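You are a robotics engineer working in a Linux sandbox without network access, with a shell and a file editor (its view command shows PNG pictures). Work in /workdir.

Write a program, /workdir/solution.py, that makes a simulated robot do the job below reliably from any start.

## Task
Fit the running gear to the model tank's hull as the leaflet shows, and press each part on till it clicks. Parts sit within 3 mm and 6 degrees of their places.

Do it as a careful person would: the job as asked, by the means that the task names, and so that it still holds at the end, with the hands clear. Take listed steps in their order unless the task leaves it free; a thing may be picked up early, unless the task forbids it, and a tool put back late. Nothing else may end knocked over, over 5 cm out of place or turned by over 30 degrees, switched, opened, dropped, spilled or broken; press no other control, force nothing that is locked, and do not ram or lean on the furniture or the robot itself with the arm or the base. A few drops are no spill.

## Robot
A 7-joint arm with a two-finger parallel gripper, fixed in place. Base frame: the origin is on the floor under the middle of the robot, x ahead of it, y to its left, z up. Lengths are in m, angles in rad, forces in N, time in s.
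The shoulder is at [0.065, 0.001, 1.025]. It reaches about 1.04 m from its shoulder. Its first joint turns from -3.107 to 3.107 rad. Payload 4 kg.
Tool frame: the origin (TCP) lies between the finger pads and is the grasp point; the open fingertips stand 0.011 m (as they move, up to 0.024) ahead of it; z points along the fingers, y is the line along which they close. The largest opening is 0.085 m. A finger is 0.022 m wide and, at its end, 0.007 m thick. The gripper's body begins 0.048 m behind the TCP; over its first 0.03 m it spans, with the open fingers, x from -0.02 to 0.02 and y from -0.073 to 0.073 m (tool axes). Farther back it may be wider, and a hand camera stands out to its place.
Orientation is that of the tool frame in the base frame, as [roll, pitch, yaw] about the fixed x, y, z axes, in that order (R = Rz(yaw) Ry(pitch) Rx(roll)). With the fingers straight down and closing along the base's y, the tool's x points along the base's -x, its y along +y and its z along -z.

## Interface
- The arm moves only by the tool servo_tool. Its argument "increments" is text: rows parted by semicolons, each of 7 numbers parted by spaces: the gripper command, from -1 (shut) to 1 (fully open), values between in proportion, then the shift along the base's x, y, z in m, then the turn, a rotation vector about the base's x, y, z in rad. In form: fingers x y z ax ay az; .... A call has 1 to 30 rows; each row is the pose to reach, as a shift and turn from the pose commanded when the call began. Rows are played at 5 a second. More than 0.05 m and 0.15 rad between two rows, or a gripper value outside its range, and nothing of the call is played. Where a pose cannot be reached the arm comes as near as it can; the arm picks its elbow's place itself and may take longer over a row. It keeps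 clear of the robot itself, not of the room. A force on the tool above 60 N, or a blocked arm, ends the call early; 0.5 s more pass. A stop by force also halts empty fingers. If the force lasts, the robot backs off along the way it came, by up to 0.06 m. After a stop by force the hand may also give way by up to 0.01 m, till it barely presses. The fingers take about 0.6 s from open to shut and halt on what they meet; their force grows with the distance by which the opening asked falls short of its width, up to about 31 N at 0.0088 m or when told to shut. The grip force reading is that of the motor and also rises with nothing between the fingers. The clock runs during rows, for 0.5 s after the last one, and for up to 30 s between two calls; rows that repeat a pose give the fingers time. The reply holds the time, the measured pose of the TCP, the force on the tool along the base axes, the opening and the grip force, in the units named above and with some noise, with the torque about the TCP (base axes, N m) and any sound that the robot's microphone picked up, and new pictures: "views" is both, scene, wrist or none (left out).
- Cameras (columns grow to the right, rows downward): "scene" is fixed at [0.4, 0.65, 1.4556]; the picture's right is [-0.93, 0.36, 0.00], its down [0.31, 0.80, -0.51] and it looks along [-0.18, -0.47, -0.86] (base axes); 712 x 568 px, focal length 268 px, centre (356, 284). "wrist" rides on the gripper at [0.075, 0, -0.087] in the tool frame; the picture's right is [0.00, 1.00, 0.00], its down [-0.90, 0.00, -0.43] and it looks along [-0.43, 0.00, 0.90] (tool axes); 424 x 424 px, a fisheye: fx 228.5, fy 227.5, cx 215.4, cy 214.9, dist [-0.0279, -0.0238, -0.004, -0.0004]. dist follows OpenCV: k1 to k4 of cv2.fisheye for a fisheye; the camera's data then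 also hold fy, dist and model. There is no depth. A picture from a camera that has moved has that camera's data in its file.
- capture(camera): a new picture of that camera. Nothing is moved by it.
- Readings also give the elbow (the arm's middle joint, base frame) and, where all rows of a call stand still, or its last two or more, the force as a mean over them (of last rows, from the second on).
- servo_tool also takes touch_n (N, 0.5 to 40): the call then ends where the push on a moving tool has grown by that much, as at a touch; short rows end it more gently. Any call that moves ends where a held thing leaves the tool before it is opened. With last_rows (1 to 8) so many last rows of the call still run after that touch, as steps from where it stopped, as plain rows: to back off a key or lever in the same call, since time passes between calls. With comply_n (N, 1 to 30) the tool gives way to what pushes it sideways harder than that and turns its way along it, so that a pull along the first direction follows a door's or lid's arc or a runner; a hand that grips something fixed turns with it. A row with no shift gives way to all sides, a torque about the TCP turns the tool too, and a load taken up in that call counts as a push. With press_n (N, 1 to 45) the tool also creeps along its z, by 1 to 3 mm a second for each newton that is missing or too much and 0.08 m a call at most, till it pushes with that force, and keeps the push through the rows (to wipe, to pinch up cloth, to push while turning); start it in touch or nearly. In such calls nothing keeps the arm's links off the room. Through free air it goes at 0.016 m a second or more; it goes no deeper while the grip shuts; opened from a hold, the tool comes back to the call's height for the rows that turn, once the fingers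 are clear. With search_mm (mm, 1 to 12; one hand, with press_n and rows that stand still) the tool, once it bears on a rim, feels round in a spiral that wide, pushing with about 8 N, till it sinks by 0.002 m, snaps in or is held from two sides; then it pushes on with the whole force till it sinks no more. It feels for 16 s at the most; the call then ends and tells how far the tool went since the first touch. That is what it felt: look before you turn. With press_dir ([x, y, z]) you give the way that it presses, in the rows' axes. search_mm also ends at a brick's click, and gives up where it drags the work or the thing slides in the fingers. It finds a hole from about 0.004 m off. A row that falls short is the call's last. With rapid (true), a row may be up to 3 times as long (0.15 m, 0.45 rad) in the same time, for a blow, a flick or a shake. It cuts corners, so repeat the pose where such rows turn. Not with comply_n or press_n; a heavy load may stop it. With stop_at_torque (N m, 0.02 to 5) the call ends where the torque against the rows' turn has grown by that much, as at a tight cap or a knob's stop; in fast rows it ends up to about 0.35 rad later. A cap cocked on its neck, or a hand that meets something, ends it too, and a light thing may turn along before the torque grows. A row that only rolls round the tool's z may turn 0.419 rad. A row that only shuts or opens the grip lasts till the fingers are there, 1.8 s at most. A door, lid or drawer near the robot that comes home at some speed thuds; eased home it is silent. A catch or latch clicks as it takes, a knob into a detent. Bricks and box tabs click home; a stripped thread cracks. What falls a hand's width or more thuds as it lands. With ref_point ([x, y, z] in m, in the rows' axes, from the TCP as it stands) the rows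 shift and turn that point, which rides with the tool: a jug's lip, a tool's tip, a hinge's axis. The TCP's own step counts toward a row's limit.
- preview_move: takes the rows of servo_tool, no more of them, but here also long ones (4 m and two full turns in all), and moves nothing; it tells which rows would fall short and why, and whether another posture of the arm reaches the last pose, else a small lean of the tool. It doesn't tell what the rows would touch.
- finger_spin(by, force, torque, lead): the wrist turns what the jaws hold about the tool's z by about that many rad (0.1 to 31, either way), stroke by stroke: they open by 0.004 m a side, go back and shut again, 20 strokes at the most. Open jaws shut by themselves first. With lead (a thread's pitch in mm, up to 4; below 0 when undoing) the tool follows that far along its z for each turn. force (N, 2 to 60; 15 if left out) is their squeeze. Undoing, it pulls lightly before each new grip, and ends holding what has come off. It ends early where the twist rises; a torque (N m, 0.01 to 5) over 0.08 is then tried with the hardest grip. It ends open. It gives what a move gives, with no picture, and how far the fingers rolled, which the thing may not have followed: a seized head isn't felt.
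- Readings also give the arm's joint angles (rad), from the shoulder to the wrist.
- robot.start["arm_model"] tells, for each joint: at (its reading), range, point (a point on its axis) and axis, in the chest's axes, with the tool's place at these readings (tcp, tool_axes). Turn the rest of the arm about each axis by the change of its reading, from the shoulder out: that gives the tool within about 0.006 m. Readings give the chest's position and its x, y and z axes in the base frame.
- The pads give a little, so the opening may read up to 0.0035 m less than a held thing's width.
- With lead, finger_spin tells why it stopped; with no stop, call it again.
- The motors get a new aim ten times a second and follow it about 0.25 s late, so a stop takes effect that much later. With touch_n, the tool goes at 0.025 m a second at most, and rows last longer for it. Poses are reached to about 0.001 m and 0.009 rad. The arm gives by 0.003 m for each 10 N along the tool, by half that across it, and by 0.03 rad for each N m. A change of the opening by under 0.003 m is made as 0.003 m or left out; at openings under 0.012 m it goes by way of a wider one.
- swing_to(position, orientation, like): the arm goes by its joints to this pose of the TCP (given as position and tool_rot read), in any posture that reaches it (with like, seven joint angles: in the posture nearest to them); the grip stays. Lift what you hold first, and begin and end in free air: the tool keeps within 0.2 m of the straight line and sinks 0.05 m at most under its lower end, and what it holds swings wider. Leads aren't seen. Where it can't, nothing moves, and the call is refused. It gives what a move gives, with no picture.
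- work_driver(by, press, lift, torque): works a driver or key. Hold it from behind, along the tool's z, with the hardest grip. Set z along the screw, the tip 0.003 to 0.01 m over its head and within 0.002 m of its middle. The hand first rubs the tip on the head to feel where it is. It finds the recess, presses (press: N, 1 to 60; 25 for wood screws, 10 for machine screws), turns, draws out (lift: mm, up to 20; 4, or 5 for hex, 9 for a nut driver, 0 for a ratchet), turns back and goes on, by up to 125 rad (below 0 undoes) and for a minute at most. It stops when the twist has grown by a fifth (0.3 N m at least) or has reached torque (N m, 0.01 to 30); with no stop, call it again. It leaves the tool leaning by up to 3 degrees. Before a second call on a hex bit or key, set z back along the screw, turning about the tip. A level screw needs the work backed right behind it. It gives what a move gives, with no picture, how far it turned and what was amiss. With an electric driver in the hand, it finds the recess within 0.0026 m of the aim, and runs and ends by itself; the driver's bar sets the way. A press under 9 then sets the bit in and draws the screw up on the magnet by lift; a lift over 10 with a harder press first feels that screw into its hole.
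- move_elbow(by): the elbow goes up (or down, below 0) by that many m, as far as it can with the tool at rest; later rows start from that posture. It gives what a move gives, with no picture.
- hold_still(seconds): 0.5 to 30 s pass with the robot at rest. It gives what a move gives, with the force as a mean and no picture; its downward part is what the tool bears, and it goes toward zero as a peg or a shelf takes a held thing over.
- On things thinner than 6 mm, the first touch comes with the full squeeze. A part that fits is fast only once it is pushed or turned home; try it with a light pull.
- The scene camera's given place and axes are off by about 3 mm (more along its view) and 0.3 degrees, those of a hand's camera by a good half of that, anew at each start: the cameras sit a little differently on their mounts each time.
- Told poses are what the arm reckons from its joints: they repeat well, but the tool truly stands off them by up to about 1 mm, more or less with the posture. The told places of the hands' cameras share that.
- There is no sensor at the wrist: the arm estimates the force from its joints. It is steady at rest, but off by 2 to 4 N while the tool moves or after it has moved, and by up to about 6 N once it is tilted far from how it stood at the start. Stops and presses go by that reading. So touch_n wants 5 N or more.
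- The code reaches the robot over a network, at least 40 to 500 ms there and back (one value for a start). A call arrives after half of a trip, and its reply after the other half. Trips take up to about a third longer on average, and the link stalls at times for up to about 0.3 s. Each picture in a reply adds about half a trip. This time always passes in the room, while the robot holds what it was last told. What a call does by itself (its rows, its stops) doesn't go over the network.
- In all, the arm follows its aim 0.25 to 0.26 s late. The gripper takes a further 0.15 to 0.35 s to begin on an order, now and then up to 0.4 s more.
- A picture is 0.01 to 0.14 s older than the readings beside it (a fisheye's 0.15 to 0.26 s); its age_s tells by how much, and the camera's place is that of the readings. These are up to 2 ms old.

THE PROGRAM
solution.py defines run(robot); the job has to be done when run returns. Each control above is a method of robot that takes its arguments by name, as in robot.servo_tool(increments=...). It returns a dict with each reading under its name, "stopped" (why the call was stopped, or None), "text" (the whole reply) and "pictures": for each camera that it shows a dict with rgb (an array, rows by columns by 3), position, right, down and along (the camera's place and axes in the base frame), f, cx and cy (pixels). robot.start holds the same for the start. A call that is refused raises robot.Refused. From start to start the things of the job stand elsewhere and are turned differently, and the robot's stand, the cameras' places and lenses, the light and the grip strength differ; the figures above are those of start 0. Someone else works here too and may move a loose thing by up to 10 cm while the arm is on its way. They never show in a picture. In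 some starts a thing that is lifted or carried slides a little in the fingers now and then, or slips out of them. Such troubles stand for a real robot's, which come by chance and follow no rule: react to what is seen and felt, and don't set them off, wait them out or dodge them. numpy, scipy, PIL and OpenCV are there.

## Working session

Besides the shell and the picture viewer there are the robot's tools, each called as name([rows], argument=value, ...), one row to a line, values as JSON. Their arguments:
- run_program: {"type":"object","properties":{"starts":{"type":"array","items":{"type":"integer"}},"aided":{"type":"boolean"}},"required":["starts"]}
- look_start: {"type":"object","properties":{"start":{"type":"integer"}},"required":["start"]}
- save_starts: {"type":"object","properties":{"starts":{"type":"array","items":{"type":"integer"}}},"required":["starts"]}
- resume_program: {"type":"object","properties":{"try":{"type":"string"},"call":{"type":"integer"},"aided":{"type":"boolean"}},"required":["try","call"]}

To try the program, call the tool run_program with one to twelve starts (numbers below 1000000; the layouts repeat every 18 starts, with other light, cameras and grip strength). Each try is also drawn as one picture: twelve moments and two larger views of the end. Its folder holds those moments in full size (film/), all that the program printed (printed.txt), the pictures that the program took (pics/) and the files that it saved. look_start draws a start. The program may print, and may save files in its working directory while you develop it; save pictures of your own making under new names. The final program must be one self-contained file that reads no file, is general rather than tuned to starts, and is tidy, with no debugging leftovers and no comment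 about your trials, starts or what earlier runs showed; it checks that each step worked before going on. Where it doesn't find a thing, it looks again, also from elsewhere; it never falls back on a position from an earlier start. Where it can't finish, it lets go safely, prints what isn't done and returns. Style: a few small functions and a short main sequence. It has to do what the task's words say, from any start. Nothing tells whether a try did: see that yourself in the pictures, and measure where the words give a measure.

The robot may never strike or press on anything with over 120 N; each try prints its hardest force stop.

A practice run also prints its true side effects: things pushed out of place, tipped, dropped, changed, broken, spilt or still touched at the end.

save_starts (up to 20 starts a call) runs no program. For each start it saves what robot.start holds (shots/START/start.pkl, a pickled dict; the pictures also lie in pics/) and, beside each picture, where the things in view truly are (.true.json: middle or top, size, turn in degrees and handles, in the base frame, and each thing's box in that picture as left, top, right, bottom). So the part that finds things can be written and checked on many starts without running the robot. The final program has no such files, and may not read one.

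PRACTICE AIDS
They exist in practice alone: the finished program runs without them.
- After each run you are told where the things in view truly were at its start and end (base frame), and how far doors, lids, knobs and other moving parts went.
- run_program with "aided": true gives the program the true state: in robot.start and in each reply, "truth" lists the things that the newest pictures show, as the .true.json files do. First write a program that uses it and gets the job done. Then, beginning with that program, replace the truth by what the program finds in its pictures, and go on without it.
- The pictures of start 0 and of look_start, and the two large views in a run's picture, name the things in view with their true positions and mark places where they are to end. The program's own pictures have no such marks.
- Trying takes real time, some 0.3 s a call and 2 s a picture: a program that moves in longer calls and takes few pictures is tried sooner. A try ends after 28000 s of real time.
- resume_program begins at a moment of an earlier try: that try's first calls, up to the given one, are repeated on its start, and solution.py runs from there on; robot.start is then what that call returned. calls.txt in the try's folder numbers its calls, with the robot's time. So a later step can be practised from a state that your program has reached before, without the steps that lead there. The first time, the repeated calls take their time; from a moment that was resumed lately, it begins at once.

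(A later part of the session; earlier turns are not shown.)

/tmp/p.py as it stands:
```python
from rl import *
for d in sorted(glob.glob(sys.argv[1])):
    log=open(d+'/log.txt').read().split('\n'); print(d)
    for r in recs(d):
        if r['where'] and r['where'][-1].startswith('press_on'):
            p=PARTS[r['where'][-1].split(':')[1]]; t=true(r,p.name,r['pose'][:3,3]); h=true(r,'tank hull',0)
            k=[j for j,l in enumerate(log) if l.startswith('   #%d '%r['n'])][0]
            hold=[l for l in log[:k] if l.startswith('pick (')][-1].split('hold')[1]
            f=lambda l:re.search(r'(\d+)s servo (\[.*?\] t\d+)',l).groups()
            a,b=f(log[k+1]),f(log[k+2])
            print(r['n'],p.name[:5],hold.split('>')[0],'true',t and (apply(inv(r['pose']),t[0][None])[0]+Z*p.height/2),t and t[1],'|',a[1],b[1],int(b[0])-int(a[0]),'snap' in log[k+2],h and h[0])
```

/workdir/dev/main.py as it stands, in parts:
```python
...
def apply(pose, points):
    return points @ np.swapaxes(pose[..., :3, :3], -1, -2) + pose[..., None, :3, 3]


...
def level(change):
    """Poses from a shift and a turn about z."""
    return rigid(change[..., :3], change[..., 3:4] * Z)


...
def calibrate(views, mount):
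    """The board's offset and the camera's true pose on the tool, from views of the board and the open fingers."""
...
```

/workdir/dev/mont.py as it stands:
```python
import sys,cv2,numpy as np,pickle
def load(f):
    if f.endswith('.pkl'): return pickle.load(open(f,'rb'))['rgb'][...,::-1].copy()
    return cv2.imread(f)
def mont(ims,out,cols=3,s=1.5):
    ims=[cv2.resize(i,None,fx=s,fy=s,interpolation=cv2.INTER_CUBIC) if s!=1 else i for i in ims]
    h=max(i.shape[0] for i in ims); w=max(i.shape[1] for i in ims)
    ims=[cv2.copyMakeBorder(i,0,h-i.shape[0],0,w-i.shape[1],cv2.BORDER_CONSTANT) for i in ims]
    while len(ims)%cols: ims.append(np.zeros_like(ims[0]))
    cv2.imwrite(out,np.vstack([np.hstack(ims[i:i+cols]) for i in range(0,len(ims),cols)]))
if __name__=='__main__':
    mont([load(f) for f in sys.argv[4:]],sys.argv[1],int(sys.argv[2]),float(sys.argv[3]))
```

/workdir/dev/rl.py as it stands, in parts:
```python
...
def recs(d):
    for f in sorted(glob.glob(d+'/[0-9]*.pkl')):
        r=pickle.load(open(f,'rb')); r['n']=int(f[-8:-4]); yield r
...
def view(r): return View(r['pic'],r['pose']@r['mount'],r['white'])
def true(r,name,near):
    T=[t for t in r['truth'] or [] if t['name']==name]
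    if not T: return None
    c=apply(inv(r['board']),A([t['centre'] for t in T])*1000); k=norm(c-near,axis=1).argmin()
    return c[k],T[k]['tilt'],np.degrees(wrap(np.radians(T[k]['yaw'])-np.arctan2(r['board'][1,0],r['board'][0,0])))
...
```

run_program(starts=[2,3,4,6,7,9,10,11,12,13,14,16], aided=true)

```text
start 2: the program ran to its end; ended at 692 s after 351 calls; force stops 0; side effects: none; picture: runs/008_start2/film.png
truly, at the start (base frame, m): inner road wheel middle [0.693, 0.22, 0.763], turned -90.0 degrees; outer road wheel middle [0.758, -0.216, 0.759], turned 13.0 degrees; inner road wheel middle [0.701, 0.296, 0.763], turned -90.0 degrees; outer road wheel middle [0.699, -0.324, 0.761], turned 93.0 degrees; inner road wheel middle [0.613, 0.22, 0.763], turned -90.0 degrees; outer road wheel middle [0.761, -0.3, 0.759], turned 89.0 degrees; inner road wheel middle [0.621, 0.296, 0.763], turned -90.0 degrees; outer road wheel middle [0.621, -0.296, 0.766], turned -90.0 degrees; idler wheel middle [0.551, 0.079, 0.757], turned -80.0 degrees; final drive housing middle [0.535, 0.283, 0.761], turned 98.0 degrees; drive sprocket middle [0.473, -0.203, 0.757], turned -114.0 degrees; sprocket hub cover middle [0.527, -0.293, 0.757], turned -2.0 degrees; tank hull middle [0.671, 0.0, 0.809], turned -90.0 degrees; tank project board middle [0.625, 0.0, 0.752], turned -90.0 degrees
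truly, at the end (base frame, m): inner road wheel middle [0.642, 0.049, 0.852], turned -111.0 degrees; outer road wheel middle [0.641, 0.021, 0.868], turned 97.0 degrees; inner road wheel middle [0.643, 0.105, 0.852], turned -91.0 degrees; outer road wheel middle [0.64, -0.035, 0.868], turned 51.0 degrees; inner road wheel middle [0.641, -0.007, 0.852], turned -152.0 degrees; outer road wheel middle [0.642, 0.077, 0.868], turned -177.0 degrees; inner road wheel middle [0.639, -0.063, 0.852], turned -91.0 degrees; outer road wheel middle [0.639, -0.091, 0.868], turned -81.0 degrees; idler wheel middle [0.676, 0.143, 0.856], turned -36.0 degrees; drive sprocket middle [0.674, -0.139, 0.86], turned -56.0 degrees; sprocket hub cover middle [0.674, -0.139, 0.87], turned 11.0 degrees; tank hull middle [0.669, -0.001, 0.809], turned -91.0 degrees; tank project board middle [0.625, 0.0, 0.752], turned -90.0 degrees; tank leaflet middle [0.977, 0.078, 0.873], turned -74.0 degrees
truly, parts that move: brown carton left top flap turns from 90 (shut) to 0 (open) degrees: 0 at the start, 0 to 0 on the way, 0 at the end; brown carton left wall turns from 90 (shut) to 0 (open) degrees: 2 at the start, 2 to 2 on the way, 2 at the end; brown carton left bottom flap turns from 90 (shut) to 0 (open) degrees: 0 at the start, 0 to 0 on the way, 0 at the end
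drive sprocket: it has moved
clock 692.0 calls 351

start 3: the program ran to its end; ended at 621 s after 348 calls; force stops 0; side effects: none; picture: runs/008_start3/film.png
truly, at the start (base frame, m): inner road wheel middle [0.228, 0.54, 0.763], turned -45.0 degrees; outer road wheel middle [0.54, 0.228, 0.766], turned -45.0 degrees; inner road wheel middle [0.18, 0.599, 0.763], turned -45.0 degrees; outer road wheel middle [0.514, 0.034, 0.756], turned -107.0 degrees; inner road wheel middle [0.172, 0.483, 0.763], turned -45.0 degrees; outer road wheel middle [0.291, 0.195, 0.759], turned -136.0 degrees; inner road wheel middle [0.124, 0.542, 0.763], turned -45.0 degrees; outer road wheel middle [0.648, 0.209, 0.759], turned -7.0 degrees; idler wheel middle [0.218, 0.648, 0.757], turned -108.0 degrees; final drive housing middle [0.291, 0.294, 0.761], turned -20.0 degrees; drive sprocket middle [0.167, 0.33, 0.761], turned 82.0 degrees; sprocket hub cover middle [0.58, 0.132, 0.757], turned 90.0 degrees; tank hull middle [0.368, 0.368, 0.809], turned -45.0 degrees; tank project board middle [0.336, 0.336, 0.752], turned -45.0 degrees
truly, at the end (base frame, m): inner road wheel middle [0.314, 0.383, 0.852], turned -55.0 degrees; outer road wheel middle [0.334, 0.364, 0.868], turned -30.0 degrees; inner road wheel middle [0.275, 0.423, 0.852], turned -85.0 degrees; outer road wheel middle [0.413, 0.284, 0.868], turned -92.0 degrees; inner road wheel middle [0.354, 0.344, 0.852], turned -105.0 degrees; outer road wheel middle [0.374, 0.324, 0.868], turned -111.0 degrees; inner road wheel middle [0.393, 0.304, 0.852], turned -55.0 degrees; outer road wheel middle [0.294, 0.403, 0.868], turned -2.0 degrees; idler wheel middle [0.27, 0.473,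 0.856], turned -112.0 degrees; final drive housing middle [0.547, 0.18, 0.761], turned -55.0 degrees; drive sprocket middle [0.167, 0.33, 0.761], turned 83.0 degrees; sprocket hub cover middle [0.58, 0.132, 0.757], turned 90.0 degrees; tank hull middle [0.369, 0.368, 0.809], turned -45.0 degrees; tank project board middle [0.336, 0.336, 0.752], turned -45.0 degrees; red tape gun middle [0.902, 0.115, 0.769], turned 55.0 degrees; tank leaflet middle [0.595, 0.566, 0.873], turned -61.0 degrees
truly, parts that move: brown carton left bottom flap turns from 90 (shut) to 0 (open) degrees: 0 at the start, 0 to 0 on the way, 0 at the end; brown carton left wall turns from 90 (shut) to 0 (open) degrees: 2 at the start, 2 to 2 on the way, 2 at the end
final drive housing: the hand fell short of its aim (stopped in row 1: the arm was blocked (arm near the robot's body); the commanded pose is now the measured one)
Stopped: the final drive housing would not go on. Not fitted: final drive housing, drive sprocket, sprocket hub cover
clock 621.0 calls 348

start 4: the program ran to its end; ended at 597 s after 341 calls; force stops 0; side effects: none; picture: runs/008_start4/film.png
truly, at the start (base frame, m): inner road wheel middle [0.228, 0.54, 0.763], turned -45.0 degrees; outer road wheel middle [0.54, 0.228, 0.766], turned -45.0 degrees; inner road wheel middle [0.18, 0.599, 0.763], turned -45.0 degrees; outer road wheel middle [0.514, 0.033, 0.756], turned -17.0 degrees; inner road wheel middle [0.172, 0.483, 0.763], turned -45.0 degrees; outer road wheel middle [0.312, 0.276, 0.759], turned 85.0 degrees; inner road wheel middle [0.124, 0.542, 0.763], turned -45.0 degrees; outer road wheel middle [0.571, 0.111, 0.759], turned -150.0 degrees; idler wheel middle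 [0.327, 0.139, 0.755], turned -50.0 degrees; final drive housing middle [0.131, 0.4, 0.761], turned -86.0 degrees; drive sprocket middle [0.423, 0.113, 0.761], turned -120.0 degrees; sprocket hub cover middle [0.213, 0.265, 0.757], turned 178.0 degrees; tank hull middle [0.368, 0.368, 0.809], turned -45.0 degrees; tank project board middle [0.336, 0.336, 0.752], turned -45.0 degrees
truly, at the end (base frame, m): inner road wheel middle [0.314, 0.383, 0.852], turned -55.0 degrees; outer road wheel middle [0.294, 0.403, 0.868], turned -36.0 degrees; inner road wheel middle [0.275, 0.423, 0.852], turned -56.0 degrees; outer road wheel middle [0.413, 0.284, 0.868], turned 3.0 degrees; inner road wheel middle [0.354, 0.344, 0.852], turned -105.0 degrees; outer road wheel middle [0.334, 0.364, 0.868], turned 140.0 degrees; inner road wheel middle [0.393, 0.304, 0.852], turned -55.0 degrees; outer road wheel middle [0.373, 0.324, 0.868], turned -140.0 degrees; idler wheel middle [0.27, 0.473, 0.856], turned -20.0 degrees; final drive housing middle [0.468, 0.28, 0.849], turned -45.0 degrees; drive sprocket middle [0.472, 0.276, 0.86], turned -125.0 degrees; sprocket hub cover middle [0.472, 0.276, 0.87], turned 158.0 degrees; tank hull middle [0.369, 0.368, 0.809], turned -45.0 degrees; tank project board middle [0.336, 0.336, 0.752], turned -45.0 degrees; tank leaflet middle [0.57, 0.576, 0.873], turned -50.0 degrees
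truly, parts that move: brown carton left bottom flap turns from 90 (shut) to 0 (open) degrees: 0 at the start, 0 to 0 on the way, 0 at the end; brown carton left wall turns from 90 (shut) to 0 (open) degrees: 2 at the start, 2 to 2 on the way, 2 at the end; brown carton front bottom flap turns from 90 (shut) to 0 (open) degrees: 0 at the start, 0 to 0 on the way, 0 at the end; brown carton left top flap turns from 90 (shut) to 0 (open) degrees: 0 at the start, 0 to 0 on the way, 0 at the end
clock 596.9 calls 341

start 6: the program ran to its end; ended at 310 s after 163 calls; force stops 0; side effects: none; picture: runs/008_start6/film.png
truly, at the start (base frame, m): inner road wheel middle [0.299, 0.61, 0.763], turned -45.0 degrees; outer road wheel middle [0.64, 0.312, 0.759], turned -154.0 degrees; inner road wheel middle [0.251, 0.67, 0.763], turned -45.0 degrees; outer road wheel middle [0.536, 0.158, 0.759], turned -62.0 degrees; inner road wheel middle [0.243, 0.554, 0.763], turned -45.0 degrees; outer road wheel middle [0.593, 0.21, 0.763], turned 141.0 degrees; inner road wheel middle [0.194, 0.613, 0.763], turned -45.0 degrees; outer road wheel middle [0.687, 0.223, 0.759], turned 123.0 degrees; idler wheel middle [0.463, 0.243, 0.757], turned 99.0 degrees; final drive housing middle [0.109, 0.572, 0.761], turned -121.0 degrees; drive sprocket middle [0.215, 0.412, 0.761], turned 40.0 degrees; sprocket hub cover middle [0.315, 0.436, 0.757], turned 32.0 degrees; tank hull middle [0.439, 0.439, 0.809], turned -45.0 degrees; tank project board middle [0.407, 0.407, 0.752], turned -45.0 degrees
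truly, at the end (base frame, m): inner road wheel middle [0.299, 0.611, 0.763], turned -45.0 degrees; outer road wheel middle [0.64, 0.312, 0.759], turned -154.0 degrees; inner road wheel middle [0.204, 0.481, 0.756], turned 54.0 degrees; outer road wheel middle [0.536, 0.159, 0.759], turned -62.0 degrees; inner road wheel middle [0.243, 0.554, 0.763], turned -45.0 degrees; outer road wheel middle [0.593, 0.211, 0.763], turned 141.0 degrees; inner road wheel middle [0.195, 0.614, 0.763], turned -45.0 degrees; outer road wheel middle [0.687, 0.223, 0.759], turned 123.0 degrees; idler wheel middle [0.463, 0.243, 0.757], turned 99.0 degrees; final drive housing middle [0.11, 0.573, 0.761], turned -121.0 degrees; drive sprocket middle [0.215, 0.412, 0.761], turned 40.0 degrees; sprocket hub cover middle [0.315, 0.437, 0.757], turned 32.0 degrees; tank hull middle [0.439, 0.44, 0.809], turned -45.0 degrees; tank project board middle [0.407, 0.407, 0.752], turned -45.0 degrees; tank leaflet middle [0.536, 0.721, 0.873], turned -30.0 degrees
Stopped: the inner road wheel would not go on. Not fitted: inner road wheel, inner road wheel, inner road wheel, inner road wheel, outer road wheel, outer road wheel, outer road wheel, outer road wheel, idler wheel, final drive housing, drive sprocket, sprocket hub cover
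clock 310.1 calls 163

start 7: the program ran to its end; ended at 509 s after 296 calls; force stops 0; side effects: tk sprocket is still touched; picture: runs/008_start7/film.png
truly, at the start (base frame, m): inner road wheel middle [0.264, 0.575, 0.763], turned -45.0 degrees; outer road wheel middle [0.608, 0.315, 0.759], turned 108.0 degrees; inner road wheel middle [0.216, 0.634, 0.763], turned -45.0 degrees; outer road wheel middle [0.544, 0.117, 0.759], turned 26.0 degrees; inner road wheel middle [0.207, 0.518, 0.763], turned -45.0 degrees; outer road wheel middle [0.458, 0.156, 0.759], turned 108.0 degrees; inner road wheel middle [0.159, 0.578, 0.763], turned -45.0 degrees; outer road wheel middle [0.347, 0.177, 0.755], turned -135.0 degrees; idler wheel middle [0.146, 0.428, 0.757], turned -151.0 degrees; final drive housing middle [0.288, 0.241, 0.757], turned -65.0 degrees; drive sprocket middle [0.193, 0.342, 0.759], turned 43.0 degrees; sprocket hub cover middle [0.25, 0.387, 0.757], turned -86.0 degrees; tank hull middle [0.404, 0.404, 0.809], turned -45.0 degrees; tank project board middle [0.371, 0.371, 0.752], turned -45.0 degrees
truly, at the end (base frame, m): inner road wheel middle [0.35, 0.419, 0.852], turned -60.0 degrees; outer road wheel middle [0.369, 0.399, 0.868], turned 118.0 degrees; inner road wheel middle [0.31, 0.458, 0.852], turned -45.0 degrees; outer road wheel middle [0.33, 0.439, 0.868], turned 31.0 degrees; inner road wheel middle [0.389, 0.379, 0.852], turned -110.0 degrees; outer road wheel middle [0.409, 0.359, 0.868], turned 123.0 degrees; inner road wheel middle [0.429, 0.34, 0.852], turned -45.0 degrees; outer road wheel middle [0.449, 0.32, 0.868], turned -37.0 degrees; idler wheel middle [0.305, 0.509, 0.856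], turned -175.0 degrees; final drive housing middle [0.504, 0.316, 0.849], turned -45.0 degrees; drive sprocket middle [0.193, 0.341, 0.833], turned 43.0 degrees; sprocket hub cover middle [0.25, 0.388, 0.757], turned -85.0 degrees; tank project board middle [0.371, 0.371, 0.752], turned -45.0 degrees; tank hull middle [0.404, 0.404, 0.809], turned -45.0 degrees
truly, parts that move: brown carton left bottom flap turns from 90 (shut) to 0 (open) degrees: 0 at the start, 0 to 0 on the way, 0 at the end
drive sprocket: the hand fell short of its aim (out of reach)
Stopped: the hand fell short of its aim (out of reach). Not fitted: drive sprocket, sprocket hub cover
Traceback (most recent call last):
  File "solution.py", line 817, in run
    try: _run(robot)
         ~~~~^^^^^^^
  File "solution.py", line 774, in run
    arm.rise()
    ~~~~~~~~^^
  File "solution.py", line 492, in rise
    self.move(self.above(self.pose), leeway=8)
    ~~~~~~~~~^^^^^^^^^^^^^^^^^^^^^^^^^^^^^^^^^
  File "solution.py", line 488, in move
    raise Trouble(f"the hand fell short of its aim ({self.reply['stopped'] or 'out of reach'})")
<run_path>.Trouble: the hand fell short of its aim (out of reach)

clock 508.7 calls 296

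start 9: the program ran to its end; ended at 690 s after 372 calls; force stops 0; side effects: none; picture: runs/008_start9/film.png
truly, at the start (base frame, m): inner road wheel middle [0.493, 0.32, 0.763], turned -90.0 degrees; outer road wheel middle [0.502, -0.094, 0.763], turned -178.0 degrees; inner road wheel middle [0.501, 0.396, 0.763], turned -90.0 degrees; outer road wheel middle [0.391, -0.214, 0.759], turned 55.0 degrees; inner road wheel middle [0.413, 0.32, 0.763], turned -90.0 degrees; outer road wheel middle [0.371, -0.129, 0.759], turned 144.0 degrees; inner road wheel middle [0.421, 0.396, 0.763], turned -90.0 degrees; outer road wheel middle [0.297, -0.089, 0.759], turned -31.0 degrees; idler wheel middle [0.316, 0.201, 0.757], turned -22.0 degrees; final drive housing middle [0.274, 0.29, 0.757], turned 171.0 degrees; drive sprocket middle [0.278, 0.011, 0.758], turned 117.0 degrees; sprocket hub cover middle [0.376, 0.143, 0.757], turned -104.0 degrees; tank hull middle [0.471, 0.1, 0.809], turned -90.0 degrees; tank project board middle [0.425, 0.1, 0.752], turned -90.0 degrees; tank leaflet middle [0.723, 0.211, 0.873], turned -99.0 degrees
truly, at the end (base frame, m): inner road wheel middle [0.442, 0.149, 0.852], turned -100.0 degrees; outer road wheel middle [0.442, 0.177, 0.868], turned 168.0 degrees; inner road wheel middle [0.442, 0.205, 0.852], turned -109.0 degrees; outer road wheel middle [0.443, 0.065, 0.868], turned 72.0 degrees; inner road wheel middle [0.443, 0.093, 0.852], turned -152.0 degrees; outer road wheel middle [0.443, 0.009, 0.868], turned 164.0 degrees; inner road wheel middle [0.443, 0.037, 0.852], turned -109.0 degrees; outer road wheel middle [0.442, 0.121, 0.868], turned 4.0 degrees; idler wheel middle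 [0.473, 0.244, 0.856], turned -34.0 degrees; final drive housing middle [0.48, -0.032, 0.849], turned -90.0 degrees; drive sprocket middle [0.48, -0.038, 0.86], turned 33.0 degrees; sprocket hub cover middle [0.48, -0.038, 0.87], turned -168.0 degrees; tank hull middle [0.471, 0.1, 0.809], turned -90.0 degrees; tank project board middle [0.425, 0.1, 0.752], turned -90.0 degrees; tank leaflet middle [0.723, 0.211, 0.873], turned -99.0 degrees
truly, parts that move: brown carton left bottom flap turns from 90 (shut) to 0 (open) degrees: 0 at the start, 0 to 0 on the way, 0 at the end; brown carton left wall turns from 90 (shut) to 0 (open) degrees: 2 at the start, 2 to 2 on the way, 2 at the end; brown carton left top flap turns from 90 (shut) to 0 (open) degrees: 0 at the start, 0 to 0 on the way, 0 at the end
drive sprocket: it has moved
clock 690.2 calls 372

start 10: the program ran to its end; ended at 793 s after 395 calls; force stops 0; side effects: none; picture: runs/008_start10/film.png
truly, at the start (base frame, m): inner road wheel middle [0.228, 0.681, 0.763], turned -45.0 degrees; outer road wheel middle [0.598, 0.426, 0.756], turned 7.0 degrees; inner road wheel middle [0.18, 0.74, 0.763], turned -45.0 degrees; outer road wheel middle [0.563, 0.28, 0.763], turned -69.0 degrees; inner road wheel middle [0.172, 0.624, 0.763], turned -45.0 degrees; outer road wheel middle [0.393, 0.272, 0.759], turned -42.0 degrees; inner road wheel middle [0.124, 0.684, 0.763], turned -45.0 degrees; outer road wheel middle [0.687, 0.348, 0.754], turned -61.0 degrees; idler wheel middle [0.111, 0.513, 0.757], turned -62.0 degrees; final drive housing middle [0.087, 0.591, 0.761], turned -58.0 degrees; drive sprocket middle [0.268, 0.392, 0.761], turned 27.0 degrees;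 sprocket hub cover middle [0.464, 0.341, 0.757], turned 80.0 degrees; tank hull middle [0.368, 0.51, 0.809], turned -45.0 degrees; tank project board middle [0.336, 0.477, 0.752], turned -45.0 degrees
truly, at the end (base frame, m): inner road wheel middle [0.314, 0.525, 0.852], turned 5.0 degrees; outer road wheel middle [0.334, 0.505, 0.868], turned -1.0 degrees; inner road wheel middle [0.275, 0.565, 0.852], turned -147.0 degrees; outer road wheel middle [0.373, 0.466, 0.868], turned -20.0 degrees; inner road wheel middle [0.354, 0.485, 0.852], turned -56.0 degrees; outer road wheel middle [0.294, 0.545, 0.868], turned -52.0 degrees; inner road wheel middle [0.393, 0.446, 0.852], turned -55.0 degrees; outer road wheel middle [0.413, 0.426, 0.868], turned -47.0 degrees; idler wheel middle [0.27, 0.615, 0.856], turned -77.0 degrees; final drive housing middle [0.468, 0.422, 0.849], turned -44.0 degrees; drive sprocket middle [0.472, 0.418, 0.86], turned 12.0 degrees; sprocket hub cover middle [0.472, 0.418, 0.87], turned 171.0 degrees; tank hull middle [0.369, 0.51, 0.809], turned -45.0 degrees; tank project board middle [0.336, 0.478, 0.752], turned -45.0 degrees; tank leaflet middle [0.609, 0.679, 0.873], turned -35.0 degrees
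truly, parts that move: brown carton left bottom flap turns from 90 (shut) to 0 (open) degrees: 0 at the start, 0 to 0 on the way, 0 at the end; brown carton left wall turns from 90 (shut) to 0 (open) degrees: 2 at the start, 2 to 2 on the way, 2 at the end; brown carton front bottom flap turns from 90 (shut) to 0 (open) degrees: 0 at the start, 0 to 0 on the way, 0 at the end; brown carton left top flap turns from 90 (shut) to 0 (open) degrees: 0 at the start, 0 to 0 on the way, 0 at the end
clock 792.8 calls 395

start 11: the program ran to its end; ended at 679 s after 341 calls; force stops 0; side effects: none; picture: runs/008_start11/film.png
truly, at the start (base frame, m): inner road wheel middle [0.61, -0.158, 0.763], turned -135.0 degrees; outer road wheel middle [0.311, -0.499, 0.759], turned 57.0 degrees; inner road wheel middle [0.67, -0.11, 0.763], turned -135.0 degrees; outer road wheel middle [0.265, -0.431, 0.759], turned -62.0 degrees; inner road wheel middle [0.554, -0.101, 0.763], turned -135.0 degrees; outer road wheel middle [0.264, -0.612, 0.754], turned 143.0 degrees; inner road wheel middle [0.613, -0.053, 0.763], turned -135.0 degrees; outer road wheel middle [0.116, -0.465, 0.754], turned -156.0 degrees; idler wheel middle [0.501, 0.008, 0.757], turned 74.0 degrees; final drive housing middle [0.158, -0.399, 0.761], turned 109.0 degrees; drive sprocket middle [0.315, -0.275, 0.761], turned -7.0 degrees; sprocket hub cover middle [0.179, -0.233, 0.75], turned 75.0 degrees; tank hull middle [0.439, -0.298, 0.809], turned -135.0 degrees; tank project board middle [0.407, -0.265, 0.752], turned -135.0 degrees
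truly, at the end (base frame, m): inner road wheel middle [0.454, -0.243, 0.852], turned -145.0 degrees; outer road wheel middle [0.474, -0.224, 0.868], turned 31.0 degrees; inner road wheel middle [0.494, -0.204, 0.852], turned -145.0 degrees; outer road wheel middle [0.434, -0.263, 0.868], turned -16.0 degrees; inner road wheel middle [0.414, -0.283, 0.852], turned 161.0 degrees; outer road wheel middle [0.355, -0.342, 0.868], turned 158.0 degrees; inner road wheel middle [0.375, -0.322, 0.852], turned -152.0 degrees; outer road wheel middle [0.395, -0.303, 0.868], turned -140.0 degrees; idler wheel middle [0.544, -0.199, 0.856], turned 59.0 degrees; final drive housing middle [0.35, -0.397, 0.849], turned -136.0 degrees; drive sprocket middle [0.347, -0.401, 0.86], turned 14.0 degrees; sprocket hub cover middle [0.347, -0.401, 0.87], turned 46.0 degrees; tank hull middle [0.439, -0.298, 0.809], turned -135.0 degrees; tank project board middle [0.407, -0.266, 0.752], turned -135.0 degrees; tank leaflet middle [0.732, -0.416, 0.873], turned -141.0 degrees
truly, parts that move: brown carton left top flap turns from 90 (shut) to 0 (open) degrees: 0 at the start, 0 to 0 on the way, 0 at the end; brown carton left bottom flap turns from 90 (shut) to 0 (open) degrees: 0 at the start, 0 to 0 on the way, 0 at the end; brown carton left wall turns from 90 (shut) to 0 (open) degrees: 2 at the start, 2 to 2 on the way, 2 at the end
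clock 679.1 calls 341

start 12: the program ran to its end; ended at 823 s after 395 calls; force stops 0; side effects: none; picture: runs/008_start12/film.png
truly, at the start (base frame, m): inner road wheel middle [0.543, 0.22, 0.763], turned -90.0 degrees; outer road wheel middle [0.641, -0.233, 0.748], turned 83.0 degrees; inner road wheel middle [0.551, 0.296, 0.763], turned -90.0 degrees; outer road wheel middle [0.421, -0.15, 0.759], turned 103.0 degrees; inner road wheel middle [0.463, 0.22, 0.763], turned -90.0 degrees; outer road wheel middle [0.315, -0.059, 0.754], turned -112.0 degrees; inner road wheel middle [0.471, 0.296, 0.763], turned -90.0 degrees; outer road wheel middle [0.467, -0.347, 0.754], turned 31.0 degrees; idler wheel middle [0.338, 0.115, 0.757], turned 28.0 degrees; final drive housing middle [0.358, 0.25, 0.761], turned 127.0 degrees; drive sprocket middle [0.392, -0.237, 0.761], turned -3.0 degrees; sprocket hub cover middle [0.49, -0.204, 0.757], turned 150.0 degrees; tank hull middle [0.521, 0.0, 0.809], turned -90.0 degrees; tank project board middle [0.475, 0.0, 0.752], turned -90.0 degrees
truly, at the end (base frame, m): inner road wheel middle [0.492, 0.049, 0.852], turned -101.0 degrees; outer road wheel middle [0.492, 0.021, 0.868], turned 157.0 degrees; inner road wheel middle [0.493, 0.105, 0.852], turned -91.0 degrees; outer road wheel middle [0.493, 0.077, 0.868], turned -158.0 degrees; inner road wheel middle [0.491, -0.007, 0.852], turned -156.0 degrees; outer road wheel middle [0.491, -0.035, 0.868], turned -119.0 degrees; inner road wheel middle [0.491, -0.063, 0.852], turned -101.0 degrees; outer road wheel middle [0.49, -0.091, 0.868], turned 41.0 degrees; idler wheel middle [0.526, 0.144, 0.856], turned 32.0 degrees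; drive sprocket middle [0.525, -0.138, 0.86], turned 7.0 degrees; sprocket hub cover middle [0.525, -0.138, 0.87], turned 170.0 degrees; tank hull middle [0.519, 0.0, 0.809], turned -91.0 degrees; tank project board middle [0.475, 0.0, 0.752], turned -90.0 degrees; tank leaflet middle [0.812, 0.07, 0.873], turned -97.0 degrees
truly, parts that move: brown carton left top flap turns from 90 (shut) to 0 (open) degrees: 0 at the start, 0 to 0 on the way, 0 at the end; brown carton left wall turns from 90 (shut) to 0 (open) degrees: 2 at the start, 2 to 2 on the way, 2 at the end; brown carton left bottom flap turns from 90 (shut) to 0 (open) degrees: 0 at the start, 0 to 0 on the way, 0 at the end
drive sprocket: it has moved
clock 822.8 calls 395

start 13: the program ran to its end; ended at 701 s after 339 calls; force stops 0; side effects: none; picture: runs/008_start13/film.png
truly, at the start (base frame, m): inner road wheel middle [0.228, 0.61, 0.763], turned -45.0 degrees; outer road wheel middle [0.514, 0.451, 0.754], turned 113.0 degrees; inner road wheel middle [0.18, 0.67, 0.763], turned -45.0 degrees; outer road wheel middle [0.622, 0.235, 0.759], turned 128.0 degrees; inner road wheel middle [0.172, 0.554, 0.763], turned -45.0 degrees; outer road wheel middle [0.28, 0.327, 0.759], turned -18.0 degrees; inner road wheel middle [0.124, 0.613, 0.763], turned -45.0 degrees; outer road wheel middle [0.358, 0.191, 0.759], turned -90.0 degrees; idler wheel middle [0.076, 0.459, 0.754], turned -140.0 degrees; final drive housing middle [0.155, 0.369, 0.756], turned 108.0 degrees; drive sprocket middle [0.472, 0.163, 0.761], turned 118.0 degrees; sprocket hub cover middle [0.52, 0.282, 0.757], turned 35.0 degrees
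truly, at the end (base frame, m): inner road wheel middle [0.314, 0.454, 0.852], turned -45.0 degrees; outer road wheel middle [0.413, 0.355, 0.868], turned 67.0 degrees; inner road wheel middle [0.275, 0.494, 0.852], turned -55.0 degrees; outer road wheel middle [0.294, 0.474, 0.868], turned 132.0 degrees; inner road wheel middle [0.354, 0.415, 0.852], turned -105.0 degrees; outer road wheel middle [0.334, 0.434, 0.868], turned -3.0 degrees; inner road wheel middle [0.393, 0.375, 0.852], turned -55.0 degrees; outer road wheel middle [0.374, 0.395, 0.868], turned -65.0 degrees; idler wheel middle [0.27, 0.544, 0.856], turned 145.0 degrees; drive sprocket middle [0.472, 0.347, 0.86], turned 137.0 degrees; sprocket hub cover middle [0.472, 0.347, 0.87], turned 80.0 degrees; tank hull middle [0.369, 0.439, 0.809], turned -45.0 degrees; tank project board middle [0.336, 0.407, 0.752], turned -45.0 degrees; tank leaflet middle [0.525, 0.676, 0.873], turned -43.0 degrees
truly, parts that move: brown carton left top flap turns from 90 (shut) to 0 (open) degrees: 0 at the start, 0 to 0 on the way, 0 at the end
idler wheel: the hand fell short of its aim (stopped in row 5: the arm was blocked (arm near the robot's body); the commanded pose is now the measured one)
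idler wheel: the hand fell short of its aim (stopped in row 1: the arm was blocked (arm near the robot's body); the commanded pose is now the measured one)
clock 700.6 calls 339

start 14: the program ran to its end; ended at 632 s after 359 calls; force stops 0; side effects: none; picture: runs/008_start14/film.png
truly, at the start (base frame, m): inner road wheel middle [0.122, 0.646, 0.763], turned -45.0 degrees; outer road wheel middle [0.403, 0.488, 0.755], turned 156.0 degrees; inner road wheel middle [0.074, 0.705, 0.763], turned -45.0 degrees; outer road wheel middle [0.515, 0.299, 0.763], turned 105.0 degrees; inner road wheel middle [0.066, 0.589, 0.763], turned -45.0 degrees; outer road wheel middle [0.372, 0.15, 0.759], turned -25.0 degrees; inner road wheel middle [0.018, 0.648, 0.763], turned -45.0 degrees; outer road wheel middle [0.332, 0.231, 0.759], turned 20.0 degrees; idler wheel middle [0.04, 0.487, 0.757], turned -2.0 degrees; final drive housing middle [0.108, 0.377, 0.761], turned -68.0 degrees; drive sprocket middle [0.225, 0.23, 0.756], turned -133.0 degrees; sprocket hub cover middle [0.051, 0.406, 0.746], turned -140.0 degrees
truly, at the end (base frame, m): inner road wheel middle [0.208, 0.489, 0.852], turned -55.0 degrees; outer road wheel middle [0.307, 0.39, 0.868], turned 113.0 degrees; inner road wheel middle [0.168, 0.529, 0.852], turned -66.0 degrees; outer road wheel middle [0.188, 0.509, 0.868], turned 70.0 degrees; inner road wheel middle [0.247, 0.45, 0.852], turned -64.0 degrees; outer road wheel middle [0.228, 0.469, 0.868], turned 0.0 degrees; inner road wheel middle [0.287, 0.41, 0.852], turned -66.0 degrees; outer road wheel middle [0.267, 0.43, 0.868], turned 49.0 degrees; idler wheel middle [0.163, 0.579, 0.856], turned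 -22.0 degrees; final drive housing middle [0.362, 0.386, 0.849], turned -45.0 degrees; drive sprocket middle [0.365, 0.382, 0.86], turned -175.0 degrees; sprocket hub cover middle [0.365, 0.382, 0.87], turned 125.0 degrees; tank hull middle [0.262, 0.474, 0.809], turned -45.0 degrees; tank project board middle [0.23, 0.442, 0.752], turned -45.0 degrees; tank leaflet middle [0.399, 0.741, 0.873], turned -56.0 degrees
truly, parts that move: brown carton left top flap turns from 90 (shut) to 0 (open) degrees: 0 at the start, 0 to 0 on the way, 0 at the end; brown carton left bottom flap turns from 90 (shut) to 0 (open) degrees: 0 at the start, 0 to 0 on the way, 0 at the end; brown carton left wall turns from 90 (shut) to 0 (open) degrees: 2 at the start, 2 to 2 on the way, 2 at the end; brown carton front bottom flap turns from 90 (shut) to 0 (open) degrees: 0 at the start, 0 to 0 on the way, 0 at the end
clock 632.0 calls 359

start 16: the program ran to its end; ended at 807 s after 436 calls; force stops 0; side effects: none; picture: runs/008_start16/film.png
truly, at the start (base frame, m): inner road wheel middle [0.593, 0.22, 0.763], turned -90.0 degrees; outer road wheel middle [0.685, -0.128, 0.754], turned -17.0 degrees; inner road wheel middle [0.601, 0.296, 0.763], turned -90.0 degrees; outer road wheel middle [0.402, -0.247, 0.759], turned -66.0 degrees; inner road wheel middle [0.513, 0.22, 0.763], turned -90.0 degrees; outer road wheel middle [0.448, -0.078, 0.759], turned -127.0 degrees; inner road wheel middle [0.521, 0.296, 0.763], turned -90.0 degrees; outer road wheel middle [0.551, -0.224, 0.759], turned 98.0 degrees; idler wheel middle [0.45, 0.337, 0.754], turned 93.0 degrees; final drive housing middle [0.434, 0.213, 0.761], turned -82.0 degrees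; drive sprocket middle [0.403, 0.107, 0.761], turned 175.0 degrees; sprocket hub cover middle [0.399, -0.187, 0.757], turned 43.0 degrees; tank hull middle [0.571, 0.0, 0.809], turned -90.0 degrees; tank project board middle [0.525, 0.0, 0.752], turned -90.0 degrees
truly, at the end (base frame, m): inner road wheel middle [0.542, 0.049, 0.852], turned -100.0 degrees; outer road wheel middle [0.543, -0.091, 0.868], turned -76.0 degrees; inner road wheel middle [0.542, 0.105, 0.852], turned -90.0 degrees; outer road wheel middle [0.542, 0.077, 0.868], turned -56.0 degrees; inner road wheel middle [0.543, -0.007, 0.852], turned -150.0 degrees; outer road wheel middle [0.543, 0.021, 0.868], turned -177.0 degrees; inner road wheel middle [0.543, -0.063, 0.852], turned -100.0 degrees; outer road wheel middle [0.543, -0.035, 0.868], turned 144.0 degrees; idler wheel middle [0.574, 0.144, 0.856], turned 107.0 degrees; final drive housing middle [0.579, -0.133, 0.849], turned -90.0 degrees; drive sprocket middle [0.403, 0.107, 0.761], turned 175.0 degrees; sprocket hub cover middle [0.399, -0.187, 0.757], turned 43.0 degrees; tank hull middle [0.571, 0.0, 0.809], turned -90.0 degrees; tank project board middle [0.525, 0.0, 0.752], turned -90.0 degrees
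truly, parts that move: brown carton left bottom flap turns from 90 (shut) to 0 (open) degrees: 0 at the start, 0 to 0 on the way, 0 at the end; brown carton left wall turns from 90 (shut) to 0 (open) degrees: 2 at the start, 2 to 2 on the way, 2 at the end; brown carton left top flap turns from 90 (shut) to 0 (open) degrees: 0 at the start, 0 to 0 on the way, 0 at the end
final drive housing: it has moved
drive sprocket: it has moved
drive sprocket: it has moved
drive sprocket: it has moved
drive sprocket: it has moved
drive sprocket: it has moved
Stopped: the drive sprocket would not go on. Not fitted: drive sprocket, sprocket hub cover
clock 807.3 calls 436
```

```bash
cd /workdir; cut -c1-230 runs/008_start6/log.txt | sed -n 19,75p | sed 's/press_n search_mm press_dir/SEARCH/; s/press_n press_dir/PRESS/; s/  */ /g'; dev/py /tmp/p.py runs/008_start6
```

```text
 #18 38s servo [-320.1 -90. 164.9] t0>90 h0 w85.0 f[-0.3 -0.6 -0.5] views q [ 0.3 1.2 -2.1]
take_stock (7.4) [402.7 410. 750.9] t0>0 h-45 mount [ 76.2 -0.1 -87.3]
 #19 46s servo [-260.2 75.8 164.7] t0>119 h-0 w85.0 f[-0.3 -1.4 -0.4] q [ 0.3 1.6 -2. ]
 #20 47s servo [-260. 76. 165.2] t0>171 h-0 w85.0 f[-0.2 -1.2 -0.5] views q [ 0.3 1.6 -2. ]
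 #21 49s servo [-421.3 134.6 165. ] t24>-55 h2 w85.0 f[ 1.5 -0.8 -0.2] q [ 0.3 1.1 -2.1]
 #22 50s servo [-421.6 134.6 165. ] t24>-55 h2 w85.0 f[ 1.4 -0.9 0.1] views q [ 0.3 1.1 -2.1]
 #23 51s servo [-421.4 -22.8 165.9] t1>-48 h-0 w85.0 f[ 1.3 0.6 -0.1] q [ 0.3 1.6 -2.2]
 #24 52s servo [-421.2 -23. 165.2] t1>-40 h-0 w85.0 f[ 0.4 0.6 -0.2] views q [ 0.3 1.6 -2.2]
recognise (1.8) inner road wheel [-285.8 75.8 12.7] t1>102 h-180 s0.68 TRUE [-291.1 76.8 12.1] t0 yaw-0
shows (0.0) True [-285.8 75.8 12.7] t1>102 h-180 s0.68
choose (0.1) [-285.9 76.1 31.7] t1>102 h0 cost 0.0 strain 0.0 overlap 0.0
 #25 56s servo [-286.9 75.8 164.3] t2>-38 h1 w55.4 f[ 1.2 -0.5 0.4] q [ 0.3 1.5 -2. ]
 #26 60s servo [-285. 76.5 55.9] t1>137 h-0 w55.4 f[ 0.3 -0.8 1.5] touch_n q [ 0.3 1.4 -2. ]
 #27 61s servo [-285.1 76.6 56.7] t0>147 h-0 w55.4 f[ 0.2 -0.8 1.6] views q [ 0.3 1.4 -2. ]
shows (0.0) True [-286.2 75.9 13.1] t2>155 h-180 s0.65
 #28 63s servo [-286.5 75.6 31.8] t2>149 h0 w55.4 f[ 0.9 0. -1.2] touch_n q [ 0.3 1.4 -2. ]
 #29 65s servo [-286.9 76.5 32.2] t3>149 h0 w43.3 f[-0.6 -0.2 -0.6] q [ 0.3 1.4 -2. ]
 #30 66s servo [-286.5 75.8 56.2] t3>150 h0 w43.3 f[ 0.6 -0.3 -0.9] q [ 0.3 1.5 -2. ]
pick (2.5) hold [-0. 0. 24.5] t0>-110 h-180
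choose (0.0) [-105. 18.2 120.5] t0>110 h0 cost 0.0 strain 0.0 overlap 0.0
 #31 67s servo [-286.2 76.3 166.1] t2>-102 h0 w43.3 f[-0.5 -0.3 -0.9] q [ 0.3 1.6 -2. ]
 #32 69s servo [-105.8 17.1 164.9] t0>22 h-0 w43.3 f[ 0.4 0.1 -1.8] q [ 0.3 1.2 -1.7]
 #33 69s servo [-104.6 19.2 142.1] t1>120 h-0 w43.3 f[ 0. -0.3 -0.1] q [ 0.3 1.2 -1.7]
 #34 70s servo [-104.6 18.9 141.7] t1>120 h-0 w43.3 f[ 0.2 -0.5 0. ] views q [ 0.3 1.2 -1.7]
 #35 71s servo [-105.7 18.4 132.3] t1>120 h-0 w43.3 f[ 1.7 -0.8 1. ] touch_n q [ 0.3 1.2 -1.7]
 #36 72s servo [-105.5 18.1 128.6] t1>121 h0 w43.3 f[1.3 0.2 0. ] touch_n stopped in row 1: the force on the tool changed by as much as was asked; the commanded pose now lies on the row's line, as far along as the tool got 
 #37 78s servo [-110.5 16.9 120.9] t0>176 h0 w43.3 f[ 1.5 -0.6 0.9] SEARCH stopped in row 10: it sank and bears again, or is held from two sides; the commanded pose is now the measured one [-0.0046, 0.0
 #38 80s servo [-110.6 16.9 120.8] t0>-109 h1 w43.3 f[-1.5 -5.8 17.7] PRESS q [ 0.3 1.1 -1.7]
 #39 82s servo [-110.6 17.1 120.6] t0>-72 h1 w43.3 f[-2.5 -8.2 24.1] PRESS q [ 0.3 1.1 -1.7]
 #40 83s servo [-111. 17.6 112.2] t1>-69 h1 w43.3 f[-3.2 -7.2 25.6] PRESS q [ 0.3 1.1 -1.6]
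press_on (0.1) False
choose (0.0) [-189.9 -89.9 24.7] t0>110 h20 cost 0.1 strain 0.0 overlap 0.0
 #41 84s servo [-110.4 17.7 149.3] t0>-167 h0 w43.3 f[ 0.2 -0.8 -2. ] q [ 0.3 1.2 -1.7]
 #42 85s servo [-111.1 17.7 164.9] t0>-90 h0 w43.3 f[ 0. -0.2 -1.1] q [ 0.3 1.2 -1.7]
 #43 86s servo [-189.7 -90.1 165.2] t0>-70 h20 w43.3 f[ 0.8 -1.1 0.5] q [ 0.2 1.1 -1.6]
 #44 93s servo [-189.9 -90.6 24.6] t0>-8 h20 w43.3 f[-0.5 -0.3 0.8] touch_n q [ 0.2 0.7 -1.5]
 #45 94s servo [-189.9 -90.6 24.6] t0>-8 h20 w51.9 f[-0.6 -0.4 0.5] q [ 0.2 0.7 -1.5]
 #46 95s servo [-189.9 -90.5 49.4] t0>-30 h20 w51.9 f[-0.3 -0.6 -0.5] q [ 0.2 0.8 -1.5]
lay_down (0.1) None
 #47 96s servo [-190.1 -90.6 166. ] t0>-42 h20 w51.9 f[ 1. -0.8 -1.4] q [ 0.2 1.1 -1.6]
 #48 97s servo [-155. -89.3 164.3] t1>56 h-0 w84.6 f[ 0. 0.2 -0.3] q [ 0.3 1.1 -1.8]
 #49 98s servo [-155. -89.3 164.3] t0>68 h0 w84.6 f[-0.1 0.2 -0.2] views q [ 0.3 1.1 -1.8]
 #50 100s servo [-315.5 -20.4 164.7] t0>153 h-0 w84.6 f[ 1.3 -0.7 -0.9] q [ 0.3 1.4 -2.1]
 #51 101s servo [-314.6 -20.3 165.2] t0>-90 h-0 w84.6 f[ 1. -0.2 -0.4] views q [ 0.3 1.4 -2.1]
 #52 104s servo [-313.7 -189.1 165. ] t0>-90 h-0 w84.6 f[-0.7 -1. 0.5] q [ 0.2 1.1 -2.3]
 #53 105s servo [-314.9 -190. 164.7] t0>-90 h-0 w84.6 f[ 0.3 -1. 0.2] views q [ 0.2 1.1 -2.3]
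recognise (1.6) inner road wheel [-185.1 -91.2 5.5] t0>-61 h90 s0.78 TRUE [-190.1 -90.8 5.1] t0 yaw20
shows (0.0) True [-185.1 -91.2 5.5] t0>-61 h90 s0.78
choose (0.1) [-185.1 -91.3 24.5] t0>-61 h-0 cost 0.0 strain 0.0 overlap 0.0
 #54 109s servo [-185.3 -90.8 165.1] t1>90 h0 w55.0 f[-1.1 -2. 0.8] q [ 0.2 1.1 -1.9]
 #55 114s servo [-184.7 -91.5 49.3] t0>-152 h0 w55.0 f[ 1.4 -0.7 1.4] touch_n q [ 0.2 0.8 -1.9]
 #56 115s servo [-184.6 -91.2 48.7] t0>-130 h0 w55.0 f[ 1.2 -0.6 0.3] views q [ 0.2 0.8 -1.9]
shows (0.0) True [-185.2 -91. 5.5] t0>-49 h90 s0.66
 #57 117s servo [-185.6 -91.1 24.4] t0>-152 h0 w55.0 f[ 1.1 -0.8 0.3] touch_n q [ 0.2 0.7 -1.9]
 #58 119s servo [-185.6 -91.1 24.6] t0>-130 h0 w43.3 f[ 1.1 -0.8 0.2] q [ 0.2 0.7 -1.9]
 #59 119s servo [-185.8 -91.1 50.2] t0>-130 h0 w43.3 f[ 0.4 -0.3 -2.1] q [ 0.2 0.8 -1.9]
pick (2.3) hold [ 0.2 0. 24.5] t0>137 h-90
runs/008_start6
34 inner  [-0.   0.  24.5] t0 true [-5.5  0.1 25.1] 2 | [-105.7   18.4  132.3] t1 [-105.5   18.1  128.6] t1 1 False [ 5.2 46.2 58.1]
63 inner  [ 0.2  0.  24.5] t0 true [-4.1  0.2 24.3] 0 | [-105.1   18.3  132.1] t0 [-104.9   18.3  128.4] t0 1 False [ 5.2 46.2 58.1]
92 inner  [-0.5  0.  24.2] t0 true [-4.3 -0.  23.8] 0 | [-104.4   17.2  132.7] t1 [-105.1   17.8  127.9] t0 1 False [ 5.2 46.2 58.1]
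121 inner  [-0.6  0.  23.9] t0 true [-5.5  0.  24.1] 1 | [-103.7   17.7  131.4] t0 [-104.3   18.1  127.9] t0 1 False [ 5.2 46.2 58.1]
150 inner  [ 0.3  0.  24.7] t0 true [-4.6  0.1 24.8] 1 | [-104.7   18.1  132.4] t1 [-105.1   18.6  128.6] t1 1 False [ 4.5 46.9 58.1]
```

```bash
cd /workdir && cat > /tmp/c.py <<'EOF'
from rl import *
import main
def load(d):
    R=[r for r in recs(d) if r['where'][:1]==['take_stock']]
    return R
def err(R,off):
    # hull truth in the calibrated frame
    for r in R:
        t=true(r,'tank project board',0)
        if t: return apply(inv(off),t[0][None])[0], t[2]-np.degrees(np.arctan2(off[1,0],off[0,0]))
if __name__=='__main__':
  for d in sorted(glob.glob(sys.argv[1])):
    R=load(d); V=[view(r) for r in R]; m=R[0]['mount']
    out=[]
    om=main.maximise; acc=[np.zeros(10)]
    def mx(*a):
        r=om(*a); acc.append(acc[-1]+r); return r
    main.maximise=mx
    off,mt=calibrate(V,m); main.maximise=om
    print(d,'before',err(R,np.eye(4))[0],'coarse',err(R,level(acc[1]))[0],'end',err(R,off)[0],'cam',acc[-1][4:7],np.degrees(acc[-1][7:]).round(2)*10)
EOF
dev/py /tmp/c.py 'runs/00[78]*'
```

```text
runs/007_start0 before [ 0.1 -0.5 10.4] coarse [-0.   0.7  8.4] end [-0.3  0.9  1.4] cam [ 0.9  2.5 -4.1] [-0.5 -0.  -0.2]
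runs/007_start17 before [-0.3  0.2  7.5] coarse [0.1 0.3 6.3] end [-0.2  0.4  1.3] cam [-0.3  3.3 -1.9] [3.6 1.8 0.1]
runs/007_start8 before [-0.7 -1.1  6.3] coarse [0.9 1.5 4.5] end [0.1 0.9 1.7] cam [2.  1.9 0.1] [-0.7  0.2  0.2]
runs/008_start10 before [ 2.  -3.1  3. ] coarse [0.5 0.1 2. ] end [ 0.1 -0.2  1.2] cam [1.  0.9 1.3] [-0.1 -0.1  2.2]
runs/008_start11 before [ 3.3 -2.   4.2] coarse [-0.4  3.4  4.5] end [-0.4  0.3  1.2] cam [ 1.5  1.1 -0.7] [-0.7  3.5  1.5]
runs/008_start12 before [-1.2 -0.  10.1] coarse [0.1 0.6 8.2] end [-0.   0.5  1.4] cam [ 1.8  0.9 -4.3] [-0.8 -1.1 -1.2]
runs/008_start13 before [ 0.3 -2.7  6.3] coarse [0.2 0.5 5. ] end [-0.6  0.6  0.6] cam [ 1.3  3.2 -1. ] [ 1.3 -2.   0.1]
runs/008_start14 before [ 0.4 -2.8  3.1] coarse [1.4 3.8 1.2] end [-0.2  0.4  1.1] cam [2.7 1.9 3.1] [ 0.5  2.  -0.5]
runs/008_start16 before [1.  0.5 6.5] coarse [ 0.1 -0.   4.7] end [-0.1  0.2  1.4] cam [-0.3  0.8 -2.1] [0.7 2.  1.3]
runs/008_start2 before [-3.7 -1.2  4.1] coarse [-0.5 -0.1  2.8] end [-1.1  0.2  1. ] cam [-0.8  2.5  1.9] [ 1.9  1.9 -0.4]
runs/008_start3 before [-3.8 -2.7  8. ] coarse [-0.2 -0.5  4.8] end [-0.3 -0.6  1.9] cam [ 1.   0.2 -2.2] [-0.7 -0.   0.9]
runs/008_start4 before [ 0.4 -2.6  5.1] coarse [ 0.2 -0.1  3.4] end [-0.3  0.2  1. ] cam [-1.1  0.2 -0.8] [-2.2  3.6 -1.4]
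runs/008_start6 before [ 1.6 -3.2  4.7] coarse [3.3 2.1 2.2] end [5.2 0.9 1.1] cam [ 0.7 -1.3 -0. ] [0.5 2.6 1.1]
runs/008_start7 before [ 0.2 -2.   5.1] coarse [ 0.5 -0.2  2.7] end [ 0.6 -0.1  1.5] cam [ 0.3 -0.7 -1.2] [2.1 0.6 0. ]
runs/008_start9 before [-1.6 -1.9  4.3] coarse [0.5 0.5 2.6] end [-0.4  0.4  0.6] cam [-0.1  1.8  1. ] [ 0.3  2.2 -1.4]
```

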